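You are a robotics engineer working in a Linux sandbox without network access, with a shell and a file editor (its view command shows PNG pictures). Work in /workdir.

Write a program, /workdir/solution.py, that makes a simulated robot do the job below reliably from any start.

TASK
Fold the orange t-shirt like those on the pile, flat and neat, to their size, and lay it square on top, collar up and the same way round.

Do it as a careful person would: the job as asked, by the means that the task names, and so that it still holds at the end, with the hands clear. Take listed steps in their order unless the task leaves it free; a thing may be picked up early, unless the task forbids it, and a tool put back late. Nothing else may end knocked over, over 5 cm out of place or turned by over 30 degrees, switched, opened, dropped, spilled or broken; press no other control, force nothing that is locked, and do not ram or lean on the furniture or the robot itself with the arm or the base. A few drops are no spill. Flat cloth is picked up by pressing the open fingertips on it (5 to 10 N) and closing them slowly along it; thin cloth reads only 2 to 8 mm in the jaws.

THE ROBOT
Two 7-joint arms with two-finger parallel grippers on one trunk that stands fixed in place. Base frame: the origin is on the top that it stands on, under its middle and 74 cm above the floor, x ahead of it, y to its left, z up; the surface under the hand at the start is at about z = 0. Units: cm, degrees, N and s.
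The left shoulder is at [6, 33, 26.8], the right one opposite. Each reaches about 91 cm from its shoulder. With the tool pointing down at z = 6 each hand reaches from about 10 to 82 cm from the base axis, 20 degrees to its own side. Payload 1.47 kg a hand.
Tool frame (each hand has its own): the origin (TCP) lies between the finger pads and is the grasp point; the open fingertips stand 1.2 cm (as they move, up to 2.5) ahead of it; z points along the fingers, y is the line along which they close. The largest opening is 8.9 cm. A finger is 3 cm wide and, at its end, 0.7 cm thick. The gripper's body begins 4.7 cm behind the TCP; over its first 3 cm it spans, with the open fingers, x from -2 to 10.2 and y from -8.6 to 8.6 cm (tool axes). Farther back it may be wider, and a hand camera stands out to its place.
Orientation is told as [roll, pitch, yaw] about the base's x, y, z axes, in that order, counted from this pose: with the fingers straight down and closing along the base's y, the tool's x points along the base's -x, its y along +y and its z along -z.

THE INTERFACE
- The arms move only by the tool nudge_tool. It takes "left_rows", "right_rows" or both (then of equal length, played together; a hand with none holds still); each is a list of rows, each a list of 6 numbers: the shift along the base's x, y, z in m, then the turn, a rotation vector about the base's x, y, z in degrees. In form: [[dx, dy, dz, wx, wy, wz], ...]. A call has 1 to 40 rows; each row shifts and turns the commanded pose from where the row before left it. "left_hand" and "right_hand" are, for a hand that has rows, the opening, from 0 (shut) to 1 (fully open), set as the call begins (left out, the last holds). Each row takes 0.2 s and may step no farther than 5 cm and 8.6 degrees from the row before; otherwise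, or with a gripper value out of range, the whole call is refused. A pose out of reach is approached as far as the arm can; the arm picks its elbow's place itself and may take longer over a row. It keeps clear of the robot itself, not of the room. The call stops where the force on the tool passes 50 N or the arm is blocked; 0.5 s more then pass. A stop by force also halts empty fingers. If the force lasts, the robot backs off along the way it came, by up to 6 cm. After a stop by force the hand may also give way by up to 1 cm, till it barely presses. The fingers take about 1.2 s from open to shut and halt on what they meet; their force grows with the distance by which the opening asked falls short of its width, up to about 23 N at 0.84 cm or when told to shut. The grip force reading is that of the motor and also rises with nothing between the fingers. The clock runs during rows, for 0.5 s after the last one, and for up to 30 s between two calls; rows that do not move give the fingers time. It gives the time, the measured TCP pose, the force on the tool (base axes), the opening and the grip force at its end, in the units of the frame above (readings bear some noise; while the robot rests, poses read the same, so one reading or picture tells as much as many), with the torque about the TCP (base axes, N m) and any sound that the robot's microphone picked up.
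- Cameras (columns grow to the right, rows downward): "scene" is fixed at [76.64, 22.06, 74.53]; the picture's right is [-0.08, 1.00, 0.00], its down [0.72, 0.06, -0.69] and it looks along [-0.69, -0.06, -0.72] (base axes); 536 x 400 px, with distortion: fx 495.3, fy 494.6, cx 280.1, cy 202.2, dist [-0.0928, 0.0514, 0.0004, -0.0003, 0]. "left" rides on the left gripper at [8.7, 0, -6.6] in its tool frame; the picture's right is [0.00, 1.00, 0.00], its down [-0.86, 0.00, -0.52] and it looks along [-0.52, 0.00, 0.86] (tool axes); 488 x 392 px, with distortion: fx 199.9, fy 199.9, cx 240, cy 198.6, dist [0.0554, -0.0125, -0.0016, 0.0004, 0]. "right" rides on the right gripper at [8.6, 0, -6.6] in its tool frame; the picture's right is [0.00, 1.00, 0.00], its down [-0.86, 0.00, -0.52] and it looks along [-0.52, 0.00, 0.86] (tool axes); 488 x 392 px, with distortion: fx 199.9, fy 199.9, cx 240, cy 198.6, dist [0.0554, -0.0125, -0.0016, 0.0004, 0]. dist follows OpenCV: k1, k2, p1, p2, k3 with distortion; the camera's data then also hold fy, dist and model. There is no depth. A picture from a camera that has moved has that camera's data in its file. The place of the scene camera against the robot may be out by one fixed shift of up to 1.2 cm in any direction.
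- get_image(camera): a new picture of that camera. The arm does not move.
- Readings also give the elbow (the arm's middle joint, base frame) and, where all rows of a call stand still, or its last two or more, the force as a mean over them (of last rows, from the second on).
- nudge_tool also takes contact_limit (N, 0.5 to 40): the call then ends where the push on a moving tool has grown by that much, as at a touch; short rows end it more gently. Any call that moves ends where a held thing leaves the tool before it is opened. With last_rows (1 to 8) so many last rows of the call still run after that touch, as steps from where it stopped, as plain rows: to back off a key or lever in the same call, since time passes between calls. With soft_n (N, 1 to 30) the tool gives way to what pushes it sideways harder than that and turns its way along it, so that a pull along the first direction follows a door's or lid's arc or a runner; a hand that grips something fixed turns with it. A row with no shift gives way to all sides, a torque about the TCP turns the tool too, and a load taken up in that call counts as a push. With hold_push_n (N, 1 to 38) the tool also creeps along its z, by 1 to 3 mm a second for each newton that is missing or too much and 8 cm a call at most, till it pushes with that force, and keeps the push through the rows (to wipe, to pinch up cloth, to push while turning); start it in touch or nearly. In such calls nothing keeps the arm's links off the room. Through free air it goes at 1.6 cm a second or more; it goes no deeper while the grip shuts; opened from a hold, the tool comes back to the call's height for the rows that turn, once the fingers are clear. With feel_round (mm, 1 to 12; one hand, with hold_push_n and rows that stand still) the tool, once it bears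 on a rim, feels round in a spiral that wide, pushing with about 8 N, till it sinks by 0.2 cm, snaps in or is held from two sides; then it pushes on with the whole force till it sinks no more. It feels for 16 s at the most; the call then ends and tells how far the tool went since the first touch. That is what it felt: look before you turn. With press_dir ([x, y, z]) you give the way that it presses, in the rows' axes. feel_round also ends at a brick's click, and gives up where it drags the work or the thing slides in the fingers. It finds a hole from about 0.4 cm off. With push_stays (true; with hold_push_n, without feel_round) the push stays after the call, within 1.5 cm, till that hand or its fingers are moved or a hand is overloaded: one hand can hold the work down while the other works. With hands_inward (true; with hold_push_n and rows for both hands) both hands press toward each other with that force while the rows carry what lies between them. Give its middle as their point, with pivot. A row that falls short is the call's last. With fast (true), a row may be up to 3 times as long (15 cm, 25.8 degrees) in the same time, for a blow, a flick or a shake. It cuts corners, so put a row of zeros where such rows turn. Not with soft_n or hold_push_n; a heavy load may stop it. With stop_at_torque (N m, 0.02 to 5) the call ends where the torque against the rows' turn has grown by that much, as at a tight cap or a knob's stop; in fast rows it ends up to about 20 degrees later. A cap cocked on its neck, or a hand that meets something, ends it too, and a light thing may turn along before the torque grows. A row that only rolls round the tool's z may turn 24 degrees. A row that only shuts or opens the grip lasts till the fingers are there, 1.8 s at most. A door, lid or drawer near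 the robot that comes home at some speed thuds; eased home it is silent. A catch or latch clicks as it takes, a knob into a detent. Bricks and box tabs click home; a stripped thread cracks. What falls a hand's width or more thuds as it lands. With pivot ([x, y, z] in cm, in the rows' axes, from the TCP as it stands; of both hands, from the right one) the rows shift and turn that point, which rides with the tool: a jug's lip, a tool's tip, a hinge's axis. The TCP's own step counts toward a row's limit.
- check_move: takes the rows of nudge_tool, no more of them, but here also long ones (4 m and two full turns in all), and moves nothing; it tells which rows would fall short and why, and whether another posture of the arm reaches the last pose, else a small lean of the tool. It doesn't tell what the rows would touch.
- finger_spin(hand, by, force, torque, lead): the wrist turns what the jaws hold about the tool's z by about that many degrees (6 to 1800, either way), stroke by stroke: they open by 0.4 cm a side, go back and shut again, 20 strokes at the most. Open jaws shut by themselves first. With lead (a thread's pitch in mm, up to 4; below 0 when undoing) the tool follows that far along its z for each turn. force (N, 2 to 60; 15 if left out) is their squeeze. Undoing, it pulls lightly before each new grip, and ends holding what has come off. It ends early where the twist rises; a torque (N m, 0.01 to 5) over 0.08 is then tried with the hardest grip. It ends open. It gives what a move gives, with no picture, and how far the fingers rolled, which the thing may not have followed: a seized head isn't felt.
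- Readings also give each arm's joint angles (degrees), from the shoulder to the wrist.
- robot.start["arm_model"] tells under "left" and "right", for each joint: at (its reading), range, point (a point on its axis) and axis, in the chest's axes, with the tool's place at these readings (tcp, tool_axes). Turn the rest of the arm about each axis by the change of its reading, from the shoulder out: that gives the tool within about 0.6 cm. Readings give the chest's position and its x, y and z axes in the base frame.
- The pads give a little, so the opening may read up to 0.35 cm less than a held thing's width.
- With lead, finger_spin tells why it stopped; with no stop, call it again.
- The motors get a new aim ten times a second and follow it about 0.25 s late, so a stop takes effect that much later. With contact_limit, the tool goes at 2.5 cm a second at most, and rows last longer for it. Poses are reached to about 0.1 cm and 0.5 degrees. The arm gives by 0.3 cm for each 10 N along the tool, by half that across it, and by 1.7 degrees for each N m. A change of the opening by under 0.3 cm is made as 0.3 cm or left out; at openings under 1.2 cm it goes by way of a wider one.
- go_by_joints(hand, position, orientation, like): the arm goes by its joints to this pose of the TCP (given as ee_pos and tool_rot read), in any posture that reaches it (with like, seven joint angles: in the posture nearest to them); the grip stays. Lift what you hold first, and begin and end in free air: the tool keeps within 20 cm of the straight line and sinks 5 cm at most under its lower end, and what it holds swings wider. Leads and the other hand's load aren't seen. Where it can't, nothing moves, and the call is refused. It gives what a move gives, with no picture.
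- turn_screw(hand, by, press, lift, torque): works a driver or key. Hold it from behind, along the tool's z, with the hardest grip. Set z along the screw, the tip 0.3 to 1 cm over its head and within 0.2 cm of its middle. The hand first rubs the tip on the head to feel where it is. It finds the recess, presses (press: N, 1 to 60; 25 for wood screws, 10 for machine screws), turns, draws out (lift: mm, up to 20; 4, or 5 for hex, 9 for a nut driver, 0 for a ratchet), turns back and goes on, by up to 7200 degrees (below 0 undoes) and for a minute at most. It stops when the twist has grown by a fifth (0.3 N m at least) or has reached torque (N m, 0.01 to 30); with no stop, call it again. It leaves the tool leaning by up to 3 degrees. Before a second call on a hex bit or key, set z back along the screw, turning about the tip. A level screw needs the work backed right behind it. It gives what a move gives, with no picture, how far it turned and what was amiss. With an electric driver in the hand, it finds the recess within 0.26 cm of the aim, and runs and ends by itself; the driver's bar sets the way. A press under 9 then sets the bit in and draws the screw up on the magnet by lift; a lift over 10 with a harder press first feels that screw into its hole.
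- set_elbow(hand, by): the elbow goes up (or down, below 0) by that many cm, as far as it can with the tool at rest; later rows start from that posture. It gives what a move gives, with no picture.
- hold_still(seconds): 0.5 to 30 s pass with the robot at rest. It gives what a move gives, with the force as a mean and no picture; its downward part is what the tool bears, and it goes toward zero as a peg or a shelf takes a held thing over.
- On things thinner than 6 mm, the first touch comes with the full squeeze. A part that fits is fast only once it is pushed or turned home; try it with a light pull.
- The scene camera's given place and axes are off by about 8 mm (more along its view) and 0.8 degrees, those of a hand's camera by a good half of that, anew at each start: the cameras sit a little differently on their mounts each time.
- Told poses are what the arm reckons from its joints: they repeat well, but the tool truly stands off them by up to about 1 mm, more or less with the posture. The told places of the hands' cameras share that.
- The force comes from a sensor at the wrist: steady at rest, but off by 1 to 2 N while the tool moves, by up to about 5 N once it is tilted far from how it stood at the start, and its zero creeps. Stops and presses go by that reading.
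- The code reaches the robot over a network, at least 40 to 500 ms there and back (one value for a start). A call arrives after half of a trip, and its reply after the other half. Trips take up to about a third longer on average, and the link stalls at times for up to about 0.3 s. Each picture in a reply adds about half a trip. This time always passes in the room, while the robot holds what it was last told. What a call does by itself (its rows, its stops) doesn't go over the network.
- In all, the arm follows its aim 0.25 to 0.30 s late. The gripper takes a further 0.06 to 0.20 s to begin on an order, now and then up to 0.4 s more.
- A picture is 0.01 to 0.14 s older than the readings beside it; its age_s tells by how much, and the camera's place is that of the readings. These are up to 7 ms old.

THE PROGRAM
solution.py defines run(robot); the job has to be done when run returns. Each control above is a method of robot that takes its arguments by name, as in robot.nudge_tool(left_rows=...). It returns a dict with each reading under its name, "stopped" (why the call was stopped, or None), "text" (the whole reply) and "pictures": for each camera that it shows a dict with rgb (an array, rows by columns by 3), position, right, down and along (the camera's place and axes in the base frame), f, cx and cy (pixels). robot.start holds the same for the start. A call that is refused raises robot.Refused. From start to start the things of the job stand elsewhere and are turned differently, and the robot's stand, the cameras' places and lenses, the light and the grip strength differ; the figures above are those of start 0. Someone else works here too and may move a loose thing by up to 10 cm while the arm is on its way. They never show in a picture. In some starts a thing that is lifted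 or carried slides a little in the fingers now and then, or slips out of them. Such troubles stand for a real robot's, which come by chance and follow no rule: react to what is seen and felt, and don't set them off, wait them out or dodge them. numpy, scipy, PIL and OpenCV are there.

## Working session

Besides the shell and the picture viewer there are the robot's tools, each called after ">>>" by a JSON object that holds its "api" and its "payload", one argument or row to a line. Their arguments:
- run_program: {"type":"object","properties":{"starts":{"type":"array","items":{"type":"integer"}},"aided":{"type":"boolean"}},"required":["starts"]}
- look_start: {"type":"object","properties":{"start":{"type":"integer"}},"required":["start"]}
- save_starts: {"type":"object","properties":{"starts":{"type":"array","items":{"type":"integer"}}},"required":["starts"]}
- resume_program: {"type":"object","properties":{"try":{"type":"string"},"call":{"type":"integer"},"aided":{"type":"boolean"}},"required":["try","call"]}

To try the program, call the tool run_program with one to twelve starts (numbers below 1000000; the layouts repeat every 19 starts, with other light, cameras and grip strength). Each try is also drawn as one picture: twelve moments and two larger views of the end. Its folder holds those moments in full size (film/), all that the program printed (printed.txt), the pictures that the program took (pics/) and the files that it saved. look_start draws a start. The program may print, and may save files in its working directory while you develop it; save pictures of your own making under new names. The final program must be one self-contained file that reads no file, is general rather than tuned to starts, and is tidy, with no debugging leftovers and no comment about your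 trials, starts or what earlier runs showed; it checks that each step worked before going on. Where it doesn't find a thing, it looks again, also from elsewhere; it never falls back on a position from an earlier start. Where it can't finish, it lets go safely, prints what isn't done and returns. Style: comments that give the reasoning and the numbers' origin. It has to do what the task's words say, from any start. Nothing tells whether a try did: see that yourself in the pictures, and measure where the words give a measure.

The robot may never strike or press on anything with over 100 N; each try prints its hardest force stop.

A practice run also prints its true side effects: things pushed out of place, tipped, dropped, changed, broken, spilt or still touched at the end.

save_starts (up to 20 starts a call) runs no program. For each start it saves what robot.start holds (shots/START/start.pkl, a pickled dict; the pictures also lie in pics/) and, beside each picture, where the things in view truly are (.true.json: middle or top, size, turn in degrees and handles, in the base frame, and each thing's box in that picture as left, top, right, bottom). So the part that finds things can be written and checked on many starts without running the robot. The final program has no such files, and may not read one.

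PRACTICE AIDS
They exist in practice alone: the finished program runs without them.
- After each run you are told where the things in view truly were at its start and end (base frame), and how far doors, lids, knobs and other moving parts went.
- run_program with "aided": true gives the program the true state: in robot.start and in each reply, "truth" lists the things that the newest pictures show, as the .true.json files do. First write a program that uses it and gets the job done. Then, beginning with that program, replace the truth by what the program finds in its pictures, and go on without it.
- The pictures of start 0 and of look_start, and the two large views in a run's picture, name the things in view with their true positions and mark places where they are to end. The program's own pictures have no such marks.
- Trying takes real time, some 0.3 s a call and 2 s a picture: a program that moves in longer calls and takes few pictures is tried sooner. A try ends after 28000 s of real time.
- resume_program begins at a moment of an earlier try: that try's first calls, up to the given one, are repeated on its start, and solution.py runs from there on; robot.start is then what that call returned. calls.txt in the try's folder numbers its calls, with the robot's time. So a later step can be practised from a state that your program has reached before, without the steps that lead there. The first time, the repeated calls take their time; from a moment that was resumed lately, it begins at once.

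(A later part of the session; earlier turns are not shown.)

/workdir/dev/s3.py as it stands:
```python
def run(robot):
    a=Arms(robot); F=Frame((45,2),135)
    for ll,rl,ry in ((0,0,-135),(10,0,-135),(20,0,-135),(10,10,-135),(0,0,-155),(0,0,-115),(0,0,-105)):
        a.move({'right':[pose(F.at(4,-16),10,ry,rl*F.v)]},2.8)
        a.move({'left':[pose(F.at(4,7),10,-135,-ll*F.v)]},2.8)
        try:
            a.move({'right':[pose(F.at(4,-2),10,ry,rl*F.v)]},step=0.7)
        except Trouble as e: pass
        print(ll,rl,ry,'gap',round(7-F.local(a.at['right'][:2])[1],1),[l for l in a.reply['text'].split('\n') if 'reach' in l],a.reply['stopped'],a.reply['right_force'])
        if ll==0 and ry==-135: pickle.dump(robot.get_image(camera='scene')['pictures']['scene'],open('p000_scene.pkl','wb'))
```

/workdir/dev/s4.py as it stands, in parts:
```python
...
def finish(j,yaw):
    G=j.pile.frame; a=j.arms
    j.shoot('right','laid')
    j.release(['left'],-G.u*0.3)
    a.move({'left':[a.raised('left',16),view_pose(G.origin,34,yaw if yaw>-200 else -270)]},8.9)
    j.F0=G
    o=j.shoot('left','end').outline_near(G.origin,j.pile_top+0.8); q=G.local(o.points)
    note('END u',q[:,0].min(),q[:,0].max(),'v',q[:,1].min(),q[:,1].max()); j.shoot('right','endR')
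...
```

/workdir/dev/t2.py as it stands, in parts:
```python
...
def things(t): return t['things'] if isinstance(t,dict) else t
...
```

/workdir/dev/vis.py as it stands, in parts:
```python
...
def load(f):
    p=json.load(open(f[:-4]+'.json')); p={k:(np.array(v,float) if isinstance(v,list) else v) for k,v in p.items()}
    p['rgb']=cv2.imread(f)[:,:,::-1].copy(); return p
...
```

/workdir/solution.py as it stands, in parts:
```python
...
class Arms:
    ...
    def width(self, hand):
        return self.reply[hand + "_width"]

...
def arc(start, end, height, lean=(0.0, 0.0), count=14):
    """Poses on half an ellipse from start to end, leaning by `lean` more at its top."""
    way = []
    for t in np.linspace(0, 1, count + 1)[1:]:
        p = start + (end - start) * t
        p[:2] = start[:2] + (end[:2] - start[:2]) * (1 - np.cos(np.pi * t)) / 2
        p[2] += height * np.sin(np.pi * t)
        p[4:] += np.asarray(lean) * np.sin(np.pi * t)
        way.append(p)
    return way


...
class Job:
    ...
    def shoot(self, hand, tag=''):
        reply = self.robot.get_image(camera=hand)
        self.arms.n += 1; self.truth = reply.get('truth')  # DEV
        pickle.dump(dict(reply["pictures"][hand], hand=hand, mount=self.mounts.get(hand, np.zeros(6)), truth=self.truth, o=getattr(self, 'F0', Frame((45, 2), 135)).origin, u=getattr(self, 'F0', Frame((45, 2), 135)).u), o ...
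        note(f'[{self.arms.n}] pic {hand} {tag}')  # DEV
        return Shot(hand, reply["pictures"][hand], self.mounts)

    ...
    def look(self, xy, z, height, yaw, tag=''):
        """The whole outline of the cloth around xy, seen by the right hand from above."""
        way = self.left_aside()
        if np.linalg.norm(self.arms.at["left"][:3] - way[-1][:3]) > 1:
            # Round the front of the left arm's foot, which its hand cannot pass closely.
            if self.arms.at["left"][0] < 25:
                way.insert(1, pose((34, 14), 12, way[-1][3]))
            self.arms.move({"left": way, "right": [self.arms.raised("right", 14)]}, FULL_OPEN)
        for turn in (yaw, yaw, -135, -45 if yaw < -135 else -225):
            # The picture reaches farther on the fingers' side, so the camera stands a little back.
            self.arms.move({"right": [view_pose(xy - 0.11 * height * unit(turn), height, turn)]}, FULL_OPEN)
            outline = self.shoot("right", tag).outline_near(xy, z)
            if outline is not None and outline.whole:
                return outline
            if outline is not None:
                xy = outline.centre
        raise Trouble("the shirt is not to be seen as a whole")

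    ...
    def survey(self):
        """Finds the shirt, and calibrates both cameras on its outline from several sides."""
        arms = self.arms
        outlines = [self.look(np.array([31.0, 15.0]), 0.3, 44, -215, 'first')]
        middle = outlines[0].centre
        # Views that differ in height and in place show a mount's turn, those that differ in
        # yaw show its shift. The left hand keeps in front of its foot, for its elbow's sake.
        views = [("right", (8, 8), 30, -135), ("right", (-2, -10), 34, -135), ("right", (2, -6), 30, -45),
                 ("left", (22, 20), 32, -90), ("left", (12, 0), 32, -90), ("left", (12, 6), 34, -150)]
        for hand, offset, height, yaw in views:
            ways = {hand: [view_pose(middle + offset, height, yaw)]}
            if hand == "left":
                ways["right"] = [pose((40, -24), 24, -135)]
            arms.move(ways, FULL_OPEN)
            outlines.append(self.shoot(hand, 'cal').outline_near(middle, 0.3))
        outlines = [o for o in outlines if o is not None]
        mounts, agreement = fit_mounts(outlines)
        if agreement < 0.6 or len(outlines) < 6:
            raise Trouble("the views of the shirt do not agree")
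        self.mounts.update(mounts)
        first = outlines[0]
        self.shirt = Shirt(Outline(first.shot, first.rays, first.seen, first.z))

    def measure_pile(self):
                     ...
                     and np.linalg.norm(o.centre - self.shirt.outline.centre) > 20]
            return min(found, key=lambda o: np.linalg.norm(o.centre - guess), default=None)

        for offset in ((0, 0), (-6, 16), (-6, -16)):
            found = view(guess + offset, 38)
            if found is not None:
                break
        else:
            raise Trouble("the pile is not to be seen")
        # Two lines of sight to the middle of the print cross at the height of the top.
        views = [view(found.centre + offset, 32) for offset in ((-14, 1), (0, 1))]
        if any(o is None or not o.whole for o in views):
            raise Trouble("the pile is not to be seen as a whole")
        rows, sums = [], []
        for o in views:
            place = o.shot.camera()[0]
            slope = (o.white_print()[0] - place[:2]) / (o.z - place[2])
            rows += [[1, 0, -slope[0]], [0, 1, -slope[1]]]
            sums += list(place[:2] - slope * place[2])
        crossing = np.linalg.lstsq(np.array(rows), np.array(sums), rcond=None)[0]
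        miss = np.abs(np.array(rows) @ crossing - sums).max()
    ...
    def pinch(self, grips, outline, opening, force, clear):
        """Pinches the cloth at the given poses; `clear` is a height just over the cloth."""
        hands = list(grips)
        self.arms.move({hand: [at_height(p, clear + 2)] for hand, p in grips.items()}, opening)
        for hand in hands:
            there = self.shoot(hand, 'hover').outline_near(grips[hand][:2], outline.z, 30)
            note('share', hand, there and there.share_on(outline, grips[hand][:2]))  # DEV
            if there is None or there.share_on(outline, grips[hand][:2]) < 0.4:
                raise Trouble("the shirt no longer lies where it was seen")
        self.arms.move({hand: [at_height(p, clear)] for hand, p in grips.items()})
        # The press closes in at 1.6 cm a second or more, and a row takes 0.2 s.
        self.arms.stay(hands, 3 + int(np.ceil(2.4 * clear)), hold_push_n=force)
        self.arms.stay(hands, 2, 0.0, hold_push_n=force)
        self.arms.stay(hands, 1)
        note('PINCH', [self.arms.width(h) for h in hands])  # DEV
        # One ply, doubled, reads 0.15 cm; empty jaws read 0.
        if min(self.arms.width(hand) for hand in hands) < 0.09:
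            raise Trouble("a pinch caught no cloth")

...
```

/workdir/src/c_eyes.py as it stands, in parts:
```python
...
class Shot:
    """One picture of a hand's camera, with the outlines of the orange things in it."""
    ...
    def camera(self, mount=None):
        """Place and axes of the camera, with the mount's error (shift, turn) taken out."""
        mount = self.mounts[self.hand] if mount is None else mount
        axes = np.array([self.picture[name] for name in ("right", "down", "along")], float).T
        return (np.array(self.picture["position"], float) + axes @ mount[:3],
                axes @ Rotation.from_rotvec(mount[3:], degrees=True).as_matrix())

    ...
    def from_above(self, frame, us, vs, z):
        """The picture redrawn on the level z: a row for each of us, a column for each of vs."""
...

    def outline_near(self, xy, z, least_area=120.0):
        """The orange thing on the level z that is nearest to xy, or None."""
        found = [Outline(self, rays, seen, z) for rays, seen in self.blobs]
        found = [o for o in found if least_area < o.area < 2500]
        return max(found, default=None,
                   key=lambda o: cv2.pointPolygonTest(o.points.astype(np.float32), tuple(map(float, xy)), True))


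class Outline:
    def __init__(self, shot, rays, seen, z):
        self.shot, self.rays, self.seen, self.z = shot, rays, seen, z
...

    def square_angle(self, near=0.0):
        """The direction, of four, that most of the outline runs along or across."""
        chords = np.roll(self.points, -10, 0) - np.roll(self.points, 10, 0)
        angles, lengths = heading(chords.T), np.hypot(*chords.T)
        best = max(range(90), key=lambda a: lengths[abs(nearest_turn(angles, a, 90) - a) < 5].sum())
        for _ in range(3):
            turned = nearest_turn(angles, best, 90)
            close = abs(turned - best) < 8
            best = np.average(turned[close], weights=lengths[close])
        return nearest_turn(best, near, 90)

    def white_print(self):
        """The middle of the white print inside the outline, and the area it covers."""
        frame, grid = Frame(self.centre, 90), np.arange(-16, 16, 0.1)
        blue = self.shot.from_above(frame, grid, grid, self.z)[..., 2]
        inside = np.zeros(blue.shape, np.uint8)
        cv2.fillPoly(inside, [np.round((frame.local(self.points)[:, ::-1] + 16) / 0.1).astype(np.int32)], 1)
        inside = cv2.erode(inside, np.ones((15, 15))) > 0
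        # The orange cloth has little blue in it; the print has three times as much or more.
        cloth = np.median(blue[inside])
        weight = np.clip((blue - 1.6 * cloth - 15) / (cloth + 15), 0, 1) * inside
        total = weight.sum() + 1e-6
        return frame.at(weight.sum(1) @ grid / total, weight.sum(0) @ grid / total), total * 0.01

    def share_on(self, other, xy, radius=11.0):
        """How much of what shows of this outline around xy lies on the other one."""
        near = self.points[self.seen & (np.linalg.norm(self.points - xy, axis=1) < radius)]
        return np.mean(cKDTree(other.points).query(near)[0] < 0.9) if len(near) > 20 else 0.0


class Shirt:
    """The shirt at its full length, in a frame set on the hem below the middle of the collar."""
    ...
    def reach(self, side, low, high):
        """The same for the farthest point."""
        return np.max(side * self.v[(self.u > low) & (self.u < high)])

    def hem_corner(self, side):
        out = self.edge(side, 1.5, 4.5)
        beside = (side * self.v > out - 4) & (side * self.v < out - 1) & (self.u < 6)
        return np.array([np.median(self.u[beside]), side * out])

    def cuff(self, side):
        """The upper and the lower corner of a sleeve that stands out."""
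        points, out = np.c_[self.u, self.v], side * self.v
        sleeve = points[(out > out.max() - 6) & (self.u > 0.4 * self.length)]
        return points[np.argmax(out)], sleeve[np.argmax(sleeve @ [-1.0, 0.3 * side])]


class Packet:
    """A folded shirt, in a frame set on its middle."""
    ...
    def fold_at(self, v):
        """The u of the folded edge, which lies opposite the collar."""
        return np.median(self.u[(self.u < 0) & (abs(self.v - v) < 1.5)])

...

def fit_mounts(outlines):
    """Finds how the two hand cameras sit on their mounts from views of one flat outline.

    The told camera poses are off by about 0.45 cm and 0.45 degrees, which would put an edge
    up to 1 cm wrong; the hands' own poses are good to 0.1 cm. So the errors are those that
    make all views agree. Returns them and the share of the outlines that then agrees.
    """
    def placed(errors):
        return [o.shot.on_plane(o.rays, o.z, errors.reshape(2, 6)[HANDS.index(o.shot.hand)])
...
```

View /workdir/tmp/b.png

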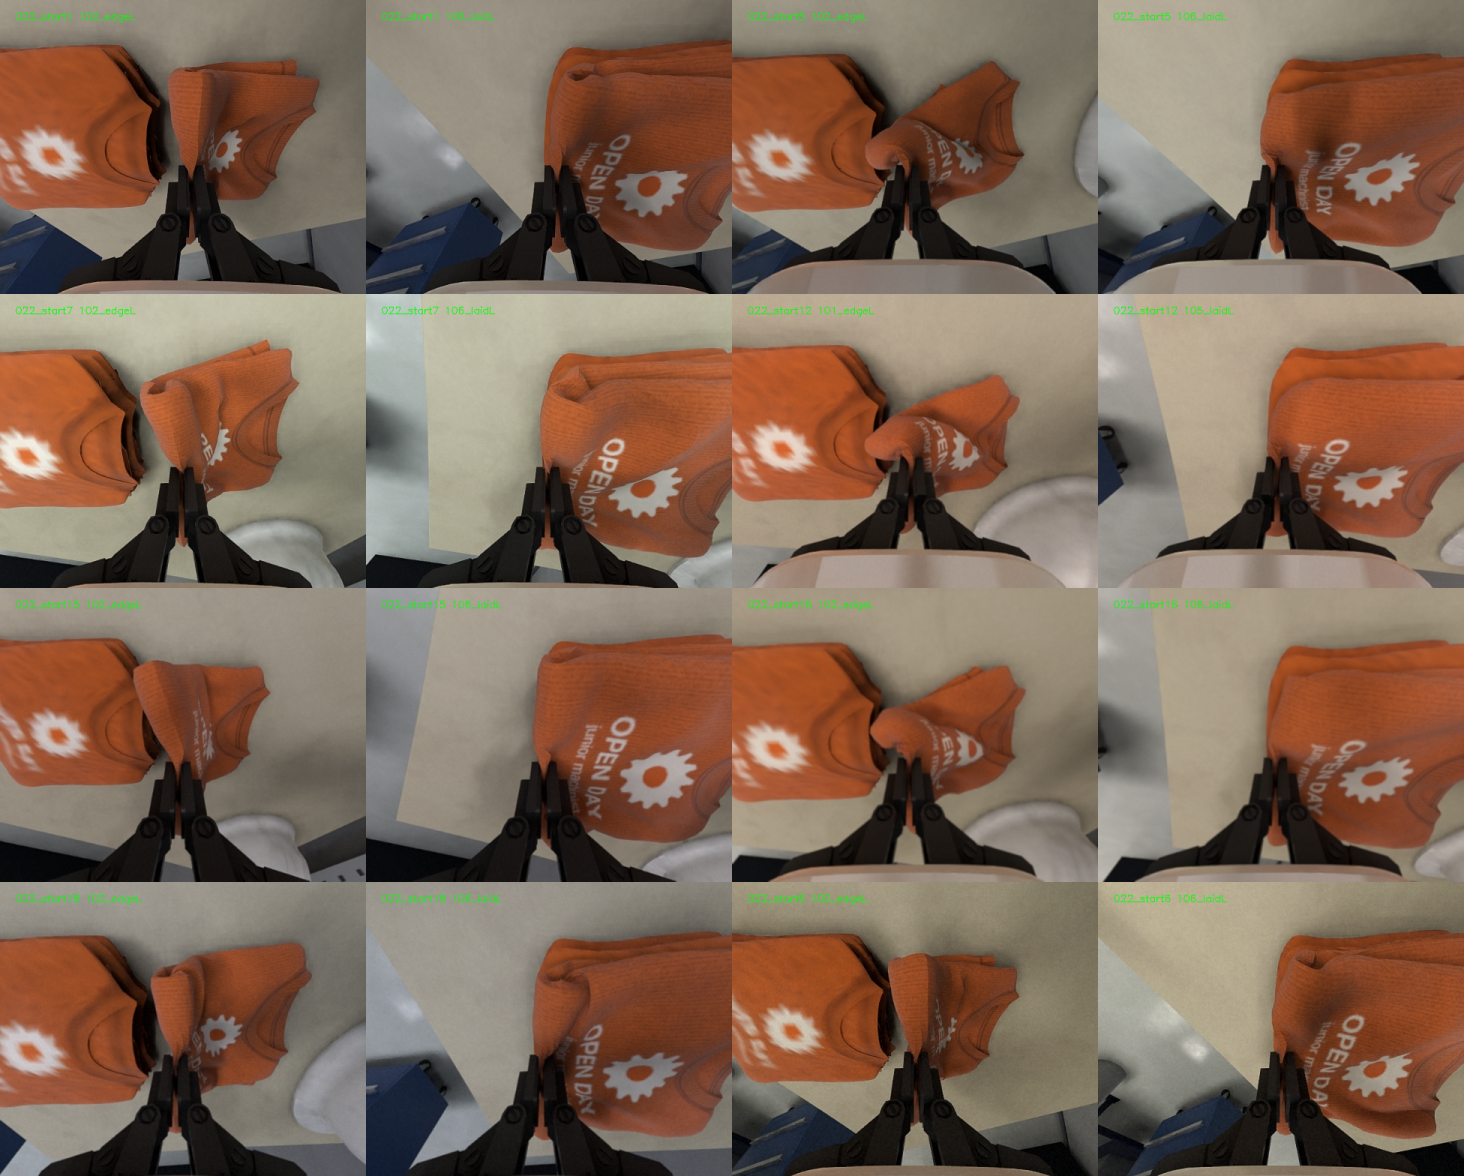

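```bash
cd /workdir && mkdir -p src_old && cp src/* src_old/ && cat > src/a_head.py <<'E'
"""Folds the orange t-shirt to the size of those on the pile and lays it on top of them.

The shirt lies on its face. Both hands fold each side, with its sleeve, over the back, bring the
hem up to the shoulders and turn the packet over like a page, so that its collar shows. Only the
left arm reaches the pile, and a packet that hangs from one hand falls into pleats; so that hand
draws it by its fold round the pile and up over the collars. Every step is planned from a picture
of a hand's camera, checked by another, and tried again if it did not work.

Units: cm, degrees and N, in the base frame.
"""
import contextlib
import itertools
from functools import partial

import cv2
import numpy as np
from scipy.optimize import least_squares
from scipy.spatial import cKDTree
from scipy.spatial.transform import Rotation

HANDS = ("left", "right")
UP = np.array([0.0, 0.0, 1.0])
SHOULDER = {"left": np.array([6.0, 33.0]), "right": np.array([6.0, -33.0])}
FULL_OPEN = 8.9                     # the jaws' largest opening
TIP = 2.5                           # from the TCP to the tips of the shut fingers
LENS = np.array([-8.7, 0.0, 9.1])   # the hand's camera from those tips, upright at yaw 0
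EMPTY = 0.09                        # one ply, doubled, reads 0.15 in the jaws; empty jaws read 0
TOLERANCE = 2.5                     # the task's, for the size and for the edges
TRIES = 3                           # for each step
import pickle, time  # DEV
LOG = open('log.txt', 'w')  # DEV
T0 = time.time()  # DEV
def note(*a): print(*[np.round(x, 2).tolist() if isinstance(x, (np.ndarray, float, np.floating)) else x for x in a], file=LOG, flush=True)  # DEV
V = {}  # DEV


class Trouble(Exception):
    """A step did not go as planned; the job lets go, looks again and may repeat it."""


def unit(degrees):
    return np.array([np.cos(np.radians(degrees)), np.sin(np.radians(degrees))])


def heading(vector):
    return np.degrees(np.arctan2(vector[1], vector[0]))


def nearest_turn(angle, to, period=360.0):
    """The equivalent of `angle` that lies closest to `to`."""
    return to + (angle - to + period / 2) % period - period / 2


class Frame:
    """Axes on the table: u runs toward a garment's collar, v to the right of that."""

    def __init__(self, origin, angle):
        self.origin, self.angle = np.array(origin, float), angle
        self.u, self.v = unit(angle), unit(angle - 90)

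    def at(self, u, v):
        return self.origin + u * self.u + v * self.v

    def local(self, points):
        return (np.asarray(points) - self.origin) @ np.array([self.u, self.v]).T

    def moved(self, u, v):
        return Frame(self.at(u, v), self.angle)


E
cat > src/b_arms.py <<'E'
# ---------------------------------------------------------------- moving the hands

def pose(xy, z, yaw, lean=(0.0, 0.0)):
    """A hand's pose: where its shut fingertips are, its yaw and its lean.

    The lean is a level vector, in degrees, toward which the fingers point. The yaw is not
    wrapped: it stays between -360 and 0, the ends of the wrist's turn for an arm that points
    ahead, so that straight blends of these poses never cross the wrist's stop.
    """
    return np.array([xy[0], xy[1], z, yaw, lean[0], lean[1]], float)


def at_height(p, z):
    return np.r_[p[:2], z, p[3:]]


def tilt(lean):
    return Rotation.from_rotvec([lean[1], -lean[0], 0.0], degrees=True)


def tcp_of(p):
    turn = tilt(p[4:]) * Rotation.from_euler("z", p[3], degrees=True)
    return p[:3] + TIP * turn.apply(UP), turn


def view_pose(xy, height, yaw):
    """Puts the hand's camera over xy.

    It looks 31 degrees in toward the fingers; with the hand pitched by half of that, what lies
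    straight below it shows well clear of them.
    """
    p = pose(xy, height, yaw, -15 * unit(yaw))
    p[:3] -= tcp_of(p)[1].apply(LENS)
    return p


def within_reach(hand, p):
    """Leans a hand about its fingertips, as far as its wrist needs to stay in a good range.

    By the arm's model the wrist is 27 cm up the tool, and the arm is stretched with it 63 cm
    from the shoulder (plus an offset of 7.6). Close in, the elbow backs out behind the
    shoulder, where the left arm has the wall: the inner bound keeps it within 10 cm.
    """
    outward, p = unit(heading(p[:2] - SHOULDER[hand])), p.copy()
    inner = np.interp(p[2], [1, 3, 6, 9, 13, 21], [11.5, 16, 21.5, 25.5, 27.5, 28.5])
    for _ in range(4):
        wrist = p[:3] + tilt(p[4:]).apply(np.r_[-7.6 * outward, 27]) - np.r_[SHOULDER[hand], 26.8]
        excess = max(np.linalg.norm(wrist) - 63, 0) - max(inner - wrist[:2] @ outward, 0)
        p[4:] += np.degrees(excess / 27) * outward
    return p


def blend(hand, start, end, rows):
    """The poses of a straight move. A hand that starts out of range comes into it by degrees."""
    lack = within_reach(hand, start) - start
    return [within_reach(hand, start + (end - start) * t) - (1 - t) * lack
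            for t in np.linspace(0, 1, rows + 1)[1:]]


class Arms:
    """Moves the hands through absolute poses, and raises Trouble where they do not get there."""

    def __init__(self, robot):
        self.robot = robot
        self.at = {hand: np.zeros(6) for hand in HANDS}
        self.n = 0  # DEV
        self._read(robot.start, self.at)

    def _read(self, reply, expected):
        self.reply = reply
        for hand in HANDS:
            turn = Rotation.from_euler("xyz", reply[hand + "_tool_rot"], degrees=True)
            fingers = turn.apply(-UP)
            lean = fingers[:2] * np.degrees(1 / np.sinc(np.arccos(min(1.0, -fingers[2])) / np.pi))
            yaw = heading((tilt(lean).inv() * turn).apply([1.0, 0.0, 0.0]))
            tip = np.array(reply[hand + "_ee_pos"]) + TIP * fingers
            self.at[hand] = pose(tip, tip[2], nearest_turn(yaw, expected[hand][3]), lean)

    def _call(self, control, arguments, expected):
        try:
            reply = control(**arguments)
        except self.robot.Refused as refusal:
            raise Trouble(f"a move was refused ({refusal})") from refusal
        self._read(reply, expected)
        self.n += 1; d = reply  # DEV
        note(f"[{self.n}] t={d['time_s']} real={time.time()-T0:.0f}", {k: len(x) if 'rows' in k else round(x * 8.9, 1) if '_hand' in k else x for k, x in arguments.items() if k not in ('position', 'orientation', 'like')}, d['stopped'] or '', *[l for l in d['text'].split('\n') if 'reach' in l or 'short' in l or 'sound' in l or 'heard' in l])  # DEV
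        for h in [h for h in HANDS if h + '_rows' in arguments or arguments.get('hand') == h]: note('    ', h[0], np.round(self.at[h], 1), 'F', d[h + '_force'], 'w', d[h + '_width'], 'g', d[h + '_grasp_force'], 'q', [int(q) for q in d[h + '_joint angles']])  # DEV
        if reply["stopped"]:
            raise Trouble(f"a move was stopped ({reply['stopped']})")

    def _play(self, tracks, opening, **options):
        """Plays equally long lists of poses, one pose a row, in calls of up to 40 rows."""
        for first in range(0, len(next(iter(tracks.values()))), 40):
            arguments, goal = dict(options), dict(self.at)
            for hand, track in tracks.items():
                part = track[first:first + 40]
                stations, goal[hand] = [tcp_of(p) for p in [self.at[hand]] + part], part[-1]
                arguments[hand + "_rows"] = [
                    np.r_[(b - a) / 100, (rb * ra.inv()).as_rotvec(degrees=True)].tolist()
                    for (a, ra), (b, rb) in zip(stations, stations[1:])]
                if opening is not None:
                    arguments[hand + "_hand"] = opening / FULL_OPEN
            self._call(self.robot.nudge_tool, arguments, goal)
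            # Poses are met to 0.1 cm; only a pressing hand may be higher or lower.
            axes = 2 if "hold_push_n" in options else 3
            for hand in tracks:
                if np.linalg.norm((self.at[hand] - goal[hand])[:axes]) > 1.5:
                    raise Trouble(f"the {hand} hand fell short of its aim")

    def move(self, ways, opening=None, step=4.2):
        """Takes each hand through its poses, in step with the other, `step` cm a row at most."""
        if not all(np.isfinite(way).all() for way in ways.values()):
            raise Trouble("the picture gave no place to go to")
        tracks = {hand: [self.at[hand]] for hand in ways}
        for leg in range(max(len(way) for way in ways.values())):
            for rows in range(1, 90):
                legs = {hand: blend(hand, tracks[hand][-1], way[min(leg, len(way) - 1)], rows)
                        for hand, way in ways.items()}
                steps = np.concatenate([np.diff(tracks[hand][-1:] + legs[hand], axis=0)
                                        for hand in ways])
                # A row may go 5 cm and turn 8.6 degrees.
                if (np.linalg.norm(steps[:, :3], axis=1).max() <= step
                        and np.linalg.norm(steps[:, 3:], axis=1).max() <= 8.0):
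                    break
            for hand in ways:
                tracks[hand] += legs[hand]
        self._play({hand: track[1:] for hand, track in tracks.items()}, opening)

    def stay(self, hands, rows, opening=None, **options):
        self._play({hand: [self.at[hand]] * rows for hand in hands}, opening, **options)

    def centre_left_elbow(self):
        """Brings the left elbow back over its arm; dodging the other arm swings it to the wall."""
        p = self.at["left"]
        arm, (place, turn) = heading(p[:2] - SHOULDER["left"]), tcp_of(p)
        # With the third and the fifth joint at zero, the whole arm lies in one upright plane.
        self._call(self.robot.go_by_joints, dict(
            hand="left", position=place.tolist(),
            orientation=turn.as_euler("xyz", degrees=True).tolist(),
            like=[-arm, 0, 0, 116, 0, 62, p[3] - arm + 180]), dict(self.at))

    def raised(self, hand, z):
        """The hand's pose as it stands, but at least z high."""
        return at_height(self.at[hand], max(self.at[hand][2], z))

    def holds(self, hand):
        """Whether the jaws are shut on cloth, which reads 0.8 cm at the most."""
        return EMPTY < self.reply[hand + "_width"] < 1.5


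E
python - <<'E'
s=open('/workdir/src/c_eyes.py').read()
s=s.replace('''    def white_print(self):
        """The middle of the white print inside the outline, and the area it covers."""
        frame, grid = Frame(self.centre, 90), np.arange(-16, 16, 0.1)
        blue = self.shot.from_above(frame, grid, grid, self.z)[..., 2]
        inside = np.zeros(blue.shape, np.uint8)
        cv2.fillPoly(inside, [np.round((frame.local(self.points)[:, ::-1] + 16) / 0.1).astype(np.int32)], 1)
''','''    def white_print(self, shot=None, z=None):
        """The middle of the white print inside the outline, and the area that it covers.

        It is taken from the outline's own picture and level, unless others are given.
        """
        frame, grid = Frame(self.centre, 90), np.arange(-16, 16, 0.1)
        blue = (shot or self.shot).from_above(frame, grid, grid, z or self.z)[..., 2]
        corners = np.round((frame.local(self.points)[:, ::-1] + 16) / 0.1).astype(np.int32)
        inside = cv2.fillPoly(np.zeros(blue.shape, np.uint8), [corners], 1)
''')
open('/workdir/src/c_eyes.py','w').write(s)
E
cat > src/d_job.py <<'E'
# ---------------------------------------------------------------- ways for the cloth

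def arc(start, end, height, lean=(0.0, 0.0), count=14):
    """Poses on half an ellipse from start to end, leaning by `lean` more at its top."""
    way = []
    for t in np.linspace(0, 1, count + 1)[1:]:
        p = start + (end - start) * t
        p[:2] = start[:2] + (end[:2] - start[:2]) * (1 - np.cos(np.pi * t)) / 2
        p[2] += height * np.sin(np.pi * t)
        p[4:] += np.asarray(lean) * np.sin(np.pi * t)
        way.append(p)
    return way


def corner_pose(frame, uv, z, lean=0.0, apart=9.0):
    """One of two hands on an edge that lies across frame.u; the jaws close along u.

    The right hand's camera then stands out toward the left hand. Upright, they would touch with
    the fingertips 15.7 cm apart; each degree that they lean apart gains 0.165 cm.
    """
    return pose(frame.at(*uv), z, frame.angle - 270,
                lean * frame.u - np.sign(uv[1]) * apart * frame.v)


def towing_pose(axle, course, z, twist=0.0):
    """The left hand as it draws a packet by its fold, in the direction `course`.

    A drawn packet follows like a cart whose axle is the middle of the part that lies on the
    table. While that point goes straight ahead or stands, nothing is scrubbed sideways.
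    """
    return pose(axle + AXLE * unit(course), z, course - 270 + twist)


def way_round(pile, grip):
    """Places of the axle and courses, on a spiral from the grip to the pile's collar side."""
    course = grip[3] + 270
    axle = grip[:2] - AXLE * unit(course)
    # Measured from the side that faces the robot, since the table ends behind the pile.
    first, last = (nearest_turn(a, 180) for a in (heading(axle - pile.origin), pile.angle))
    spare = np.linalg.norm(axle - pile.origin) - V.get('r1', ROUND)
    way = []
    for t in np.linspace(0, 1, 11)[1:]:
        ahead = pile.origin + (V.get('r1', ROUND) + spare * (1 - t) ** 2) * unit(first + (last - first) * t)
        # Over a short way the packet slides rather than turns: 5 degrees a cm at the most.
        limit = 5 * np.linalg.norm(ahead - axle)
        course += np.clip(nearest_turn(heading(ahead - axle), course) - course, -limit, limit)
        axle = ahead
        way.append((axle, course))
    return way


# ---------------------------------------------------------------- the job

class Job:
    def __init__(self, robot):
        self.robot, self.arms = robot, Arms(robot)
        self.mounts = {hand: np.zeros(6) for hand in HANDS}
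        self.shirt = None       # as last seen at its full length
        self.packet = None      # as last seen folded in half
        self.expected = None    # the packet's frame by the hands' last work on it
        self.pile = None        # as last seen without the shirt
        self.stack = None       # the pile with the shirt on it

    def steps(self):
        """Each as (what it is for, the check that it is done, the work that does it)."""
        return [
            ("found", lambda: self.shirt is not None, self.survey),
            ("compared with the pile", lambda: self.pile is not None, self.measure_pile),
            ("folded on one side", partial(self.is_side_in, 1), partial(self.fold_side, 1)),
            ("folded on the other", partial(self.is_side_in, -1), partial(self.fold_side, -1)),
            ("folded in half", self.is_halved, self.fold_in_half),
            ("turned collar up", self.is_face_up, self.turn_over),
            ("laid on the pile", self.is_on_pile, self.lay_on_pile),
        ]

    def bring_about(self, done, work):
        """Checks, works and checks again, a few times over. Tells whether it is done."""
        for tries_left in range(TRIES, -1, -1):
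            try:
                if done():
                    return True
                if tries_left:
                    work()
            except (Trouble, ValueError) as trouble:    # the latter: too odd an outline to measure
                print(f"Trouble: {trouble}.")
                note('TROUBLE', trouble)  # DEV
                self.let_go()
        return False

    # ------------------------------------------------------------ looking

    def shoot(self, hand):
        reply = self.robot.get_image(camera=hand)
        self.arms.n += 1; tag = getattr(self, 'tag', hand)  # DEV
        pickle.dump(dict(reply["pictures"][hand], hand=hand, mount=self.mounts.get(hand, np.zeros(6)), truth=reply.get('truth'), o=getattr(self, 'F0', Frame((45, 2), 135)).origin, u=getattr(self, 'F0', Frame((45, 2), 135)).u), open(f'p{self.arms.n:03d}_{tag}.pkl', 'wb'))  # DEV
        note(f'[{self.arms.n}] pic {hand} {tag}')  # DEV
        return Shot(hand, reply["pictures"][hand], self.mounts)

    def left_aside(self):
        """Takes the left hand up and out of the right camera's view."""
        arms = self.arms
        way = [arms.raised("left", 10), pose((52, 44), 20, np.clip(arms.at["left"][3], -225, -90))]
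        if np.linalg.norm(arms.at["left"][:3] - way[-1][:3]) > 1:
            # Round the front of the left arm's foot, which its hand cannot pass closely.
            if arms.at["left"][0] < 25:
                way.insert(1, pose((34, 14), 12, way[-1][3]))
            arms.move({"left": way, "right": [arms.raised("right", 14)]}, FULL_OPEN)

    def right_aside(self):
        """Takes the right hand out of the left one's way, to where its camera sees the pile."""
        aside = pose((58, 4), 30, -110, 60 * unit(70))
        self.arms.move({"right": [self.arms.raised("right", 20), aside]}, FULL_OPEN)

    def look(self, hand, xy, z, height, yaw):
        """The whole outline of the cloth around xy, from above; if need be from several sides."""
        for turn in (yaw, yaw, -135, -60 if yaw < -135 else -210):
            # The picture reaches farther on the fingers' side, so the camera stands a little back.
            view = view_pose(xy - 0.11 * height * unit(turn), height, turn)
            self.arms.move({hand: [view]}, FULL_OPEN)
            outline = self.shoot(hand).outline_near(xy, z)
            if outline is not None and outline.whole:
                return outline
            if outline is not None:
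                xy = outline.centre
        raise Trouble("the shirt is not to be seen as a whole")

    def look_at_shirt(self):
        """From 44 cm up the picture takes in the open shirt, which lies about 0.3 cm thick."""
        frame = self.shirt.frame
        self.left_aside()
        return self.look("right", frame.at(self.shirt.length / 2, 0), 0.3, 44, frame.angle - 360)

    def look_at_packet(self, hand):
        """Finds the folded shirt on the table; its edges are widest about 0.8 cm above it."""
        outline = self.look(hand, self.expected.origin, 0.8, 32, -135)
        packet = Packet(outline, self.expected.angle)
        note('PACKET', self.tag, packet.frame.origin, packet.frame.angle, 'size', packet.width, packet.length, 'fill', outline.area / packet.width / packet.length, 'print', packet.frame.local(outline.white_print()[0]), outline.white_print()[1])  # DEV
        if np.linalg.norm(packet.frame.origin - self.pile.frame.origin) < self.pile.width:
            raise Trouble("the shirt is not to be told from the pile")
        if max(abs(packet.width - self.pile.width), abs(packet.length - self.pile.length)) > 6:
            raise Trouble("the shirt does not lie as a packet")
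        self.packet = packet

    def survey(self):
        """Finds the shirt, and calibrates both cameras on its outline from several sides."""
        self.tag = 'first'  # DEV
        self.left_aside()
        outlines = [self.look("right", np.array([31.0, 15.0]), 0.3, 44, -215)]
        middle = outlines[0].centre
        # Views that differ in height and in place show a mount's turn, those that differ in
        # yaw show its shift. The left hand keeps in front of its foot, for its elbow's sake.
        views = [("right", (8, 8), 30, -135), ("right", (-2, -10), 34, -135),
                 ("right", (2, -6), 30, -45), ("left", (22, 20), 32, -90),
                 ("left", (12, 0), 32, -90), ("left", (12, 6), 34, -150)]
        self.tag = 'cal'  # DEV
        for hand, offset, height, yaw in views:
            ways = {hand: [view_pose(middle + offset, height, yaw)]}
            if hand == "left":
                ways["right"] = [pose((40, -24), 24, -135)]
            self.arms.move(ways, FULL_OPEN)
            outlines.append(self.shoot(hand).outline_near(middle, 0.3))
        outlines = [o for o in outlines if o is not None]
        mounts, agreement = fit_mounts(outlines)
        if agreement < 0.6 or len(outlines) < 6:
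            raise Trouble("the views of the shirt do not agree")
        self.mounts.update(mounts)
        self.shirt = Shirt(outlines[0].on_level(0.3))
        self.F0 = self.shirt.frame  # DEV

    def find_pile(self):
        """The pile as it stands now: its place, the way its collars point, its size and height."""
        # The search begins beside the shirt, on the left arm's side of the table.
        guess = self.shirt.frame.at(16, 42) if self.pile is None else self.pile.frame.origin
        shirt = self.shirt.outline.centre if self.expected is None else self.expected.origin

        def view(xy, height):
            way = [self.arms.raised("left", 16), view_pose(xy, height, -90)]
            self.arms.move({"left": way}, FULL_OPEN)
            # The level is a first guess, good enough to tell a printed packet from other things.
            found = [o for o in self.shoot("left").outlines(6.0)
                     if 200 < o.area < 800 and o.white_print()[1] > PRINT
                     and np.linalg.norm(o.centre - shirt) > 12]
            return min(found, key=lambda o: np.linalg.norm(o.centre - guess), default=None)

        for offset in ((0, 0), (-6, 16), (-6, -16)):
            found = view(guess + offset, 38)
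            if found is not None:
                break
        else:
            raise Trouble("the pile is not to be seen")
        views = [view(found.centre + offset, 32 + 3 * (self.expected is not None and self.expected.origin[0] > 900)) for offset in ((-14, 1), (0, 1))]
        if any(o is None or not o.whole for o in views):
            raise Trouble("the pile is not to be seen as a whole")
        pile = Pile(views)
        note('PILE', pile.frame.origin, pile.frame.angle - 90, 'size', pile.width, pile.length, 'top', pile.top, 'print', pile.frame.local(pile.print_at))  # DEV
        return pile

    def measure_pile(self):
        self.tag = 'pile'  # DEV
        self.pile = self.find_pile()

    # ------------------------------------------------------------ holding cloth

    def pinch(self, grips, outline, opening, force, clear):
        """Pinches the cloth at the given poses; `clear` is a height just over the cloth."""
        arms, hands = self.arms, list(grips)
        arms.move({hand: [at_height(p, clear + 2)] for hand, p in grips.items()}, opening)
        self.tag = 'hover'  # DEV
        for hand, p in grips.items():
            there = self.shoot(hand).outline_near(p[:2], outline.z, 30)
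            note('share', hand, there and there.share_on(outline, p[:2]))  # DEV
            # From so close a thick edge is seen aslant, and only two thirds of it may match.
            if there is None or there.share_on(outline, p[:2]) < 0.4:
                raise Trouble("the shirt no longer lies where it was seen")
        arms.move({hand: [at_height(p, clear)] for hand, p in grips.items()})
        # The press closes in at 1.6 cm a second or more, and a row takes 0.2 s.
        arms.stay(hands, 3 + int(np.ceil(2.4 * clear)), hold_push_n=force)
        arms.stay(hands, 2, 0.0, hold_push_n=force)
        arms.stay(hands, 1)
        note('PINCH', [arms.reply[h + '_width'] for h in hands])  # DEV
        if not all(arms.holds(hand) for hand in hands):
            raise Trouble("a pinch caught no cloth")

    def carry(self, ways, no_return, step=4.2):
        """Carries the cloth along the ways. If a hand loses it, the other still sets it down.

        It goes back if that happens before the share `no_return` of the way, else it goes on.
        """
        ways = {hand: [self.arms.at[hand]] + way for hand, way in ways.items()}
        try:
            if self.slip(ways, step): raise Trouble('slip')  # DEV
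            self.arms.move({hand: way[1:] for hand, way in ways.items()}, step=step)
        except Trouble:
            if all(self.arms.holds(hand) for hand in ways):
                raise
            gaps = sum(np.linalg.norm(np.array(way)[:, :3] - self.arms.at[hand][:3], axis=1)
                       for hand, way in ways.items())
            done = np.argmin(gaps)
            rest = slice(done, None, 1 if done >= no_return * len(gaps) else -1)
            self.arms.move({hand: way[rest] for hand, way in ways.items()}, step=step)

    def release(self, hands, onward):
        """Opens wide, so that the pinched ridge springs flat, and leaves along `onward`."""
        self.arms.stay(hands, 1, 5.0)
        self.arms.move({hand: [self.arms.at[hand] + np.r_[out * onward, up, 0, 0, 0]
                               for out, up in ((2, 0), (3, 2))] for hand in hands}, step=1.4)

    def part_hands(self):
        """Takes two hands that have worked side by side up, apart and back from the left foot."""
        frame, ways = self.shirt.frame, {}
        for hand, side in zip(HANDS, (1, -1)):
            p = self.arms.raised(hand, 9)
            ways[hand] = [p, pose(p[:2] - 8 * frame.u + 6 * side * frame.v, 13, p[3])]
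        self.arms.move(ways)

    def let_go(self):
        """Sets down whatever the hands hold, opens them and lifts them clear."""
        arms = self.arms
        with contextlib.suppress(Trouble):
            ways = {}
            for hand in filter(arms.holds, HANDS):
                p = arms.at[hand]
                # 15 cm is half the pile's diagonal and the width of a finger.
                over_pile = np.linalg.norm(p[:2] - self.pile.frame.origin) < 15
                ways[hand] = [at_height(p, min(p[2], 3.5 + over_pile * self.pile.top))]
            if ways:
                arms.move(ways, step=2.0)
        with contextlib.suppress(Trouble):
            arms.stay(HANDS, 1, 5.0)
        with contextlib.suppress(Trouble):
            if self.shirt and np.linalg.norm(arms.at["left"][:2] - arms.at["right"][:2]) < 20:
                self.part_hands()
            arms.move({hand: [arms.raised(hand, 13)] for hand in HANDS})

    # ------------------------------------------------------------ the sides

    def crease(self):
        """How far from the middle line the sides are folded. The pile's rim is rounded, so its
        outline reads a little under its width."""
        return (self.pile.width + 0.3) / 2

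    def hands_for(self, side):
        """The hands that have work on this side: the left one its sleeve, the right one its hem."""
        shirt = self.shirt
        out = {"left": shirt.reach(side, 0.6 * shirt.length, shirt.length),
               "right": shirt.hem_corner(side)[1] * side}
        return [hand for hand in HANDS if out[hand] > self.crease() + TOLERANCE]

    def is_side_in(self, side):
        self.tag = 'top%d' % (side < 0)  # DEV
        s = self.shirt = Shirt(self.look_at_shirt(), self.shirt.frame.angle)
        note('SHIRT', self.tag, s.frame.origin, s.frame.angle, 'len', s.length, 'edges-', np.array([s.edge(-1, a, a + 3) for a in (1.5, 10, 18, 26, 32)]), 'edges+', np.array([s.edge(1, a, a + 3) for a in (1.5, 10, 18, 26, 32)]))  # DEV
        return not self.hands_for(side)

    def fold_side(self, side):
        """Lays one side (+1 or -1), with its sleeve, over the back."""
        shirt, opening, hands = self.shirt, 2.8, self.hands_for(side)
        frame, yaw = shirt.frame, shirt.frame.angle - 360
        tip, lower = shirt.cuff(side)
        along = unit(heading(lower - tip))
        outward = side * np.array([along[1], -along[0]])
        toe = np.clip(np.degrees(np.arctan2(outward[0], side * outward[1])), -25, 25) * side
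        # The jaws straddle the edge 2 cm from the corner, the outer one 0.4 cm off the cloth.
        inset = opening / 2 - 0.4
        spots = {"left": (tip + 2 * along - inset * outward, toe),
                 "right": (shirt.hem_corner(side) + [2, -side * inset], 0.0)}
        grips = {hand: pose(frame.at(*spots[hand][0]), 0, yaw + spots[hand][1]) for hand in HANDS}
        note('SIDE', side, hands, 'tip', tip, 'lower', lower, 'toe', toe, 'hem', shirt.hem_corner(side))  # DEV
        self.arms.move({"right": [at_height(grips["right"], 12)]}, opening)
        if "left" in hands:
            # To the far sleeve it goes by the middle of the shirt, round its own arm's foot.
            via = [pose(frame.at(16, 0), 12, yaw)] if side < 0 else []
            self.arms.move({"left": via + [at_height(grips["left"], 9)]}, opening)
        self.pinch({hand: grips[hand] for hand in hands}, shirt.outline, opening, 6, 0.8)
        ways = {}
        for hand in hands:
            (u, v), turn = spots[hand]
            # The inner fingers draw the whole shirt outward as they shut, by most of their travel.
            # The hem gets less than that, so that it ends narrower and hides under the shoulders.
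            line = side * (self.crease() + V.get('drag' + hand[0], {"left": 2.3, "right": 0.9}[hand]))
            end = pose(frame.at(u, 2 * line - v), 2.4, yaw - turn)
            # A flat arc leaves slack, so the flap never pulls at the shirt. The left hand leans
            # at its top, else its elbow backs toward the wall.
            height, lean = (0.62, 22 * frame.u) if hand == "left" else (0.75, (0, 0))
            ways[hand] = arc(self.arms.at[hand], end, height * abs(v - line), lean)
        self.carry(ways, 0.5)
        self.release(hands, -side * frame.v)

    # ------------------------------------------------------------ the half fold

    def take_corners(self, frame, spots, outline, opening, force, clear):
        """Pinches an edge that lies across frame.u near its two ends."""
        grips = {hand: corner_pose(frame, spots[hand], 0, apart=6) for hand in HANDS}
        self.arms.move({"right": [at_height(grips["right"], 14)]}, opening)
        beside = pose(frame.at(*spots["left"] + [0, 8]), 11, grips["left"][3])
        self.arms.move({"left": [beside]}, opening)
        self.pinch(grips, outline, opening, force, clear)

    def is_halved(self):
        self.tag = 'top2'  # DEV
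        outline, frame = self.look_at_shirt(), self.shirt.frame
        if np.ptp(frame.local(outline.points)[:, 0]) < 1.5 * self.pile.length:
            self.expected = Frame(outline.centre, frame.angle)
            return True
        self.shirt = Shirt(outline, frame.angle)
        return False

    def fold_in_half(self):
        """Lays the hem on the shoulders, so that the pile's length is left above the fold."""
        shirt, frame, opening = self.shirt, self.shirt.frame, 2.8
        spots = {}
        for hand, side in zip(HANDS, (1, -1)):
            # The 3 cm wide fingers take all the layers of a corner, just inside its side edge.
            u, v = shirt.hem_corner(side)
            spots[hand] = np.array([u + opening / 2 - 0.4, side * max(side * v - 1.8, HALF_SPAN)])
        note('HALF', spots['left'], spots['right'])  # DEV
        self.take_corners(frame, spots, shirt.outline, opening, 6, 1.2)
        # The fingers draw the shirt 1.9 cm toward them as they shut; the fold's round takes 1.4.
        line = shirt.length - self.pile.length - 1.9 - V.get('round', 1.3)
        ways = {}
        for hand, (u, v) in spots.items():
            # The hem is kept taut, and the fingers end pointing along it, so that it lands flat.
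            v += np.sign(v) * 0.4
            start = corner_pose(frame, (u, v), 1.5)
            end = corner_pose(frame, (2 * line - u, v), 3.3, lean=40)
            ways[hand] = [start] + arc(start, end, 0.75 * (line - u), count=20)
        self.carry(ways, 0.5)
        self.release(HANDS, 0.5 * frame.u)
        self.part_hands()

    # ------------------------------------------------------------ turning it over

    def is_face_up(self):
        self.tag = 'top4' if self.packet else 'top3'  # DEV
        self.left_aside()
        self.look_at_packet("right")
        face_up = self.packet.outline.white_print()[1] > PRINT
        # Turning it over reverses the way that its collar points.
        collar = nearest_turn(self.packet.frame.angle, self.shirt.frame.angle + 180 * face_up, 90)
        self.expected = Frame(self.packet.frame.origin, collar)
        self.packet = Packet(self.packet.outline, collar)
        return face_up

    def turn_over(self):
        """Takes the packet by the corners of its fold and turns it over like a page."""
        packet, frame, opening = self.packet, self.packet.frame, 3.6
        spots = {}
        for hand, side in zip(HANDS, (1, -1)):
            edge = packet.edge(side, 2 - packet.length / 2, 6 - packet.length / 2)
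            v = side * max(edge - 2.3, HALF_SPAN)
            spots[hand] = np.array([packet.fold_at(v) + opening / 2 - 0.5, v])
        self.take_corners(frame, spots, packet.outline, opening, 8, 2.6)
        middle = (spots["left"] + spots["right"]) / 2
        held = frame.moved(*middle)
        # It is to lie where the shirt lay, moved toward the pile but 30 cm from its middle.
        room = self.shirt.frame.local(self.pile.frame.origin)[1]
        goal = Frame(self.shirt.frame.at(23, min(room - 30, 14)), frame.angle)
        # It is first drawn back, then taken over its own far end. That end never leaves the table:
        # hanging free, the side flaps would swing open at the hem.
        top = packet.length - V.get('apex', 8)
        stations = [(held, 0, 3.5), (held, -6, 7), (goal, -33, top - 2), (goal, -29, top - 1),
                    (goal, -22, top), (goal, -15, top), (goal, -9, top), (goal, -3, 6),
                    (goal, 0, 2.8)]
        self.expected = goal.moved(-packet.length / 2, 0)
        self.carry({hand: [corner_pose(f.moved(u, 0), spots[hand] - middle, z)
                           for f, u, z in stations] for hand in HANDS}, 0.0, step=V.get('fstep', 2.0))
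        self.release(HANDS, 0.3 * goal.u)
        self.part_hands()

    # ------------------------------------------------------------ onto the pile

    def is_on_pile(self):
        """Measures the pile anew: the shirt would have made it at least 2 cm higher."""
        self.tag = 'pile2'  # DEV
        self.right_aside()
        self.arms.move({"left": [self.arms.raised("left", 16)]})
        self.arms.centre_left_elbow()
        pile = self.find_pile()
        if pile.top < self.pile.top + 1.2:
            self.pile = pile
        else:
            self.stack = pile
        return self.stack is not None

    def tow(self, way, step):
        """Draws the packet along, and keeps track of where it would lie if it were let go."""
        try:
            self.arms.move({"left": way}, step=step)
        finally:
            p = self.arms.at["left"]
            self.expected = Frame(p[:2], p[3] + 90).moved(self.packet.length / 2, 0)
        if not self.arms.holds("left"):
            raise Trouble("the packet slipped out of the fingers")

    def packet_twist(self):
        """The turn of the left hand that would put the drawn packet in line behind it."""
        p = self.arms.at["left"]
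        behind = Frame(p[:2], p[3] + 90)
        self.tag = 'wayL'  # DEV
        outline = self.shoot("left").outline_near(behind.at(AXLE, 0), 1.0, 60)
        if outline is None:
            raise Trouble("the packet does not follow the hand")
        u, v = behind.local(outline.points[outline.seen]).T
        shoulders = v[u > u.max() - 5]
        note('TWIST', u.max(), shoulders.min(), shoulders.max(), (shoulders.min() + shoulders.max()) / 2)  # DEV
        # Laid flat, the shoulders are about 4 cm less than the packet's length from the fingers.
        offset = (shoulders.min() + shoulders.max()) / 2 + V.get('bias', 0.0)
        return np.clip(np.degrees(offset / (self.packet.length - 4)), -12, 12)

    def lay_on_pile(self):
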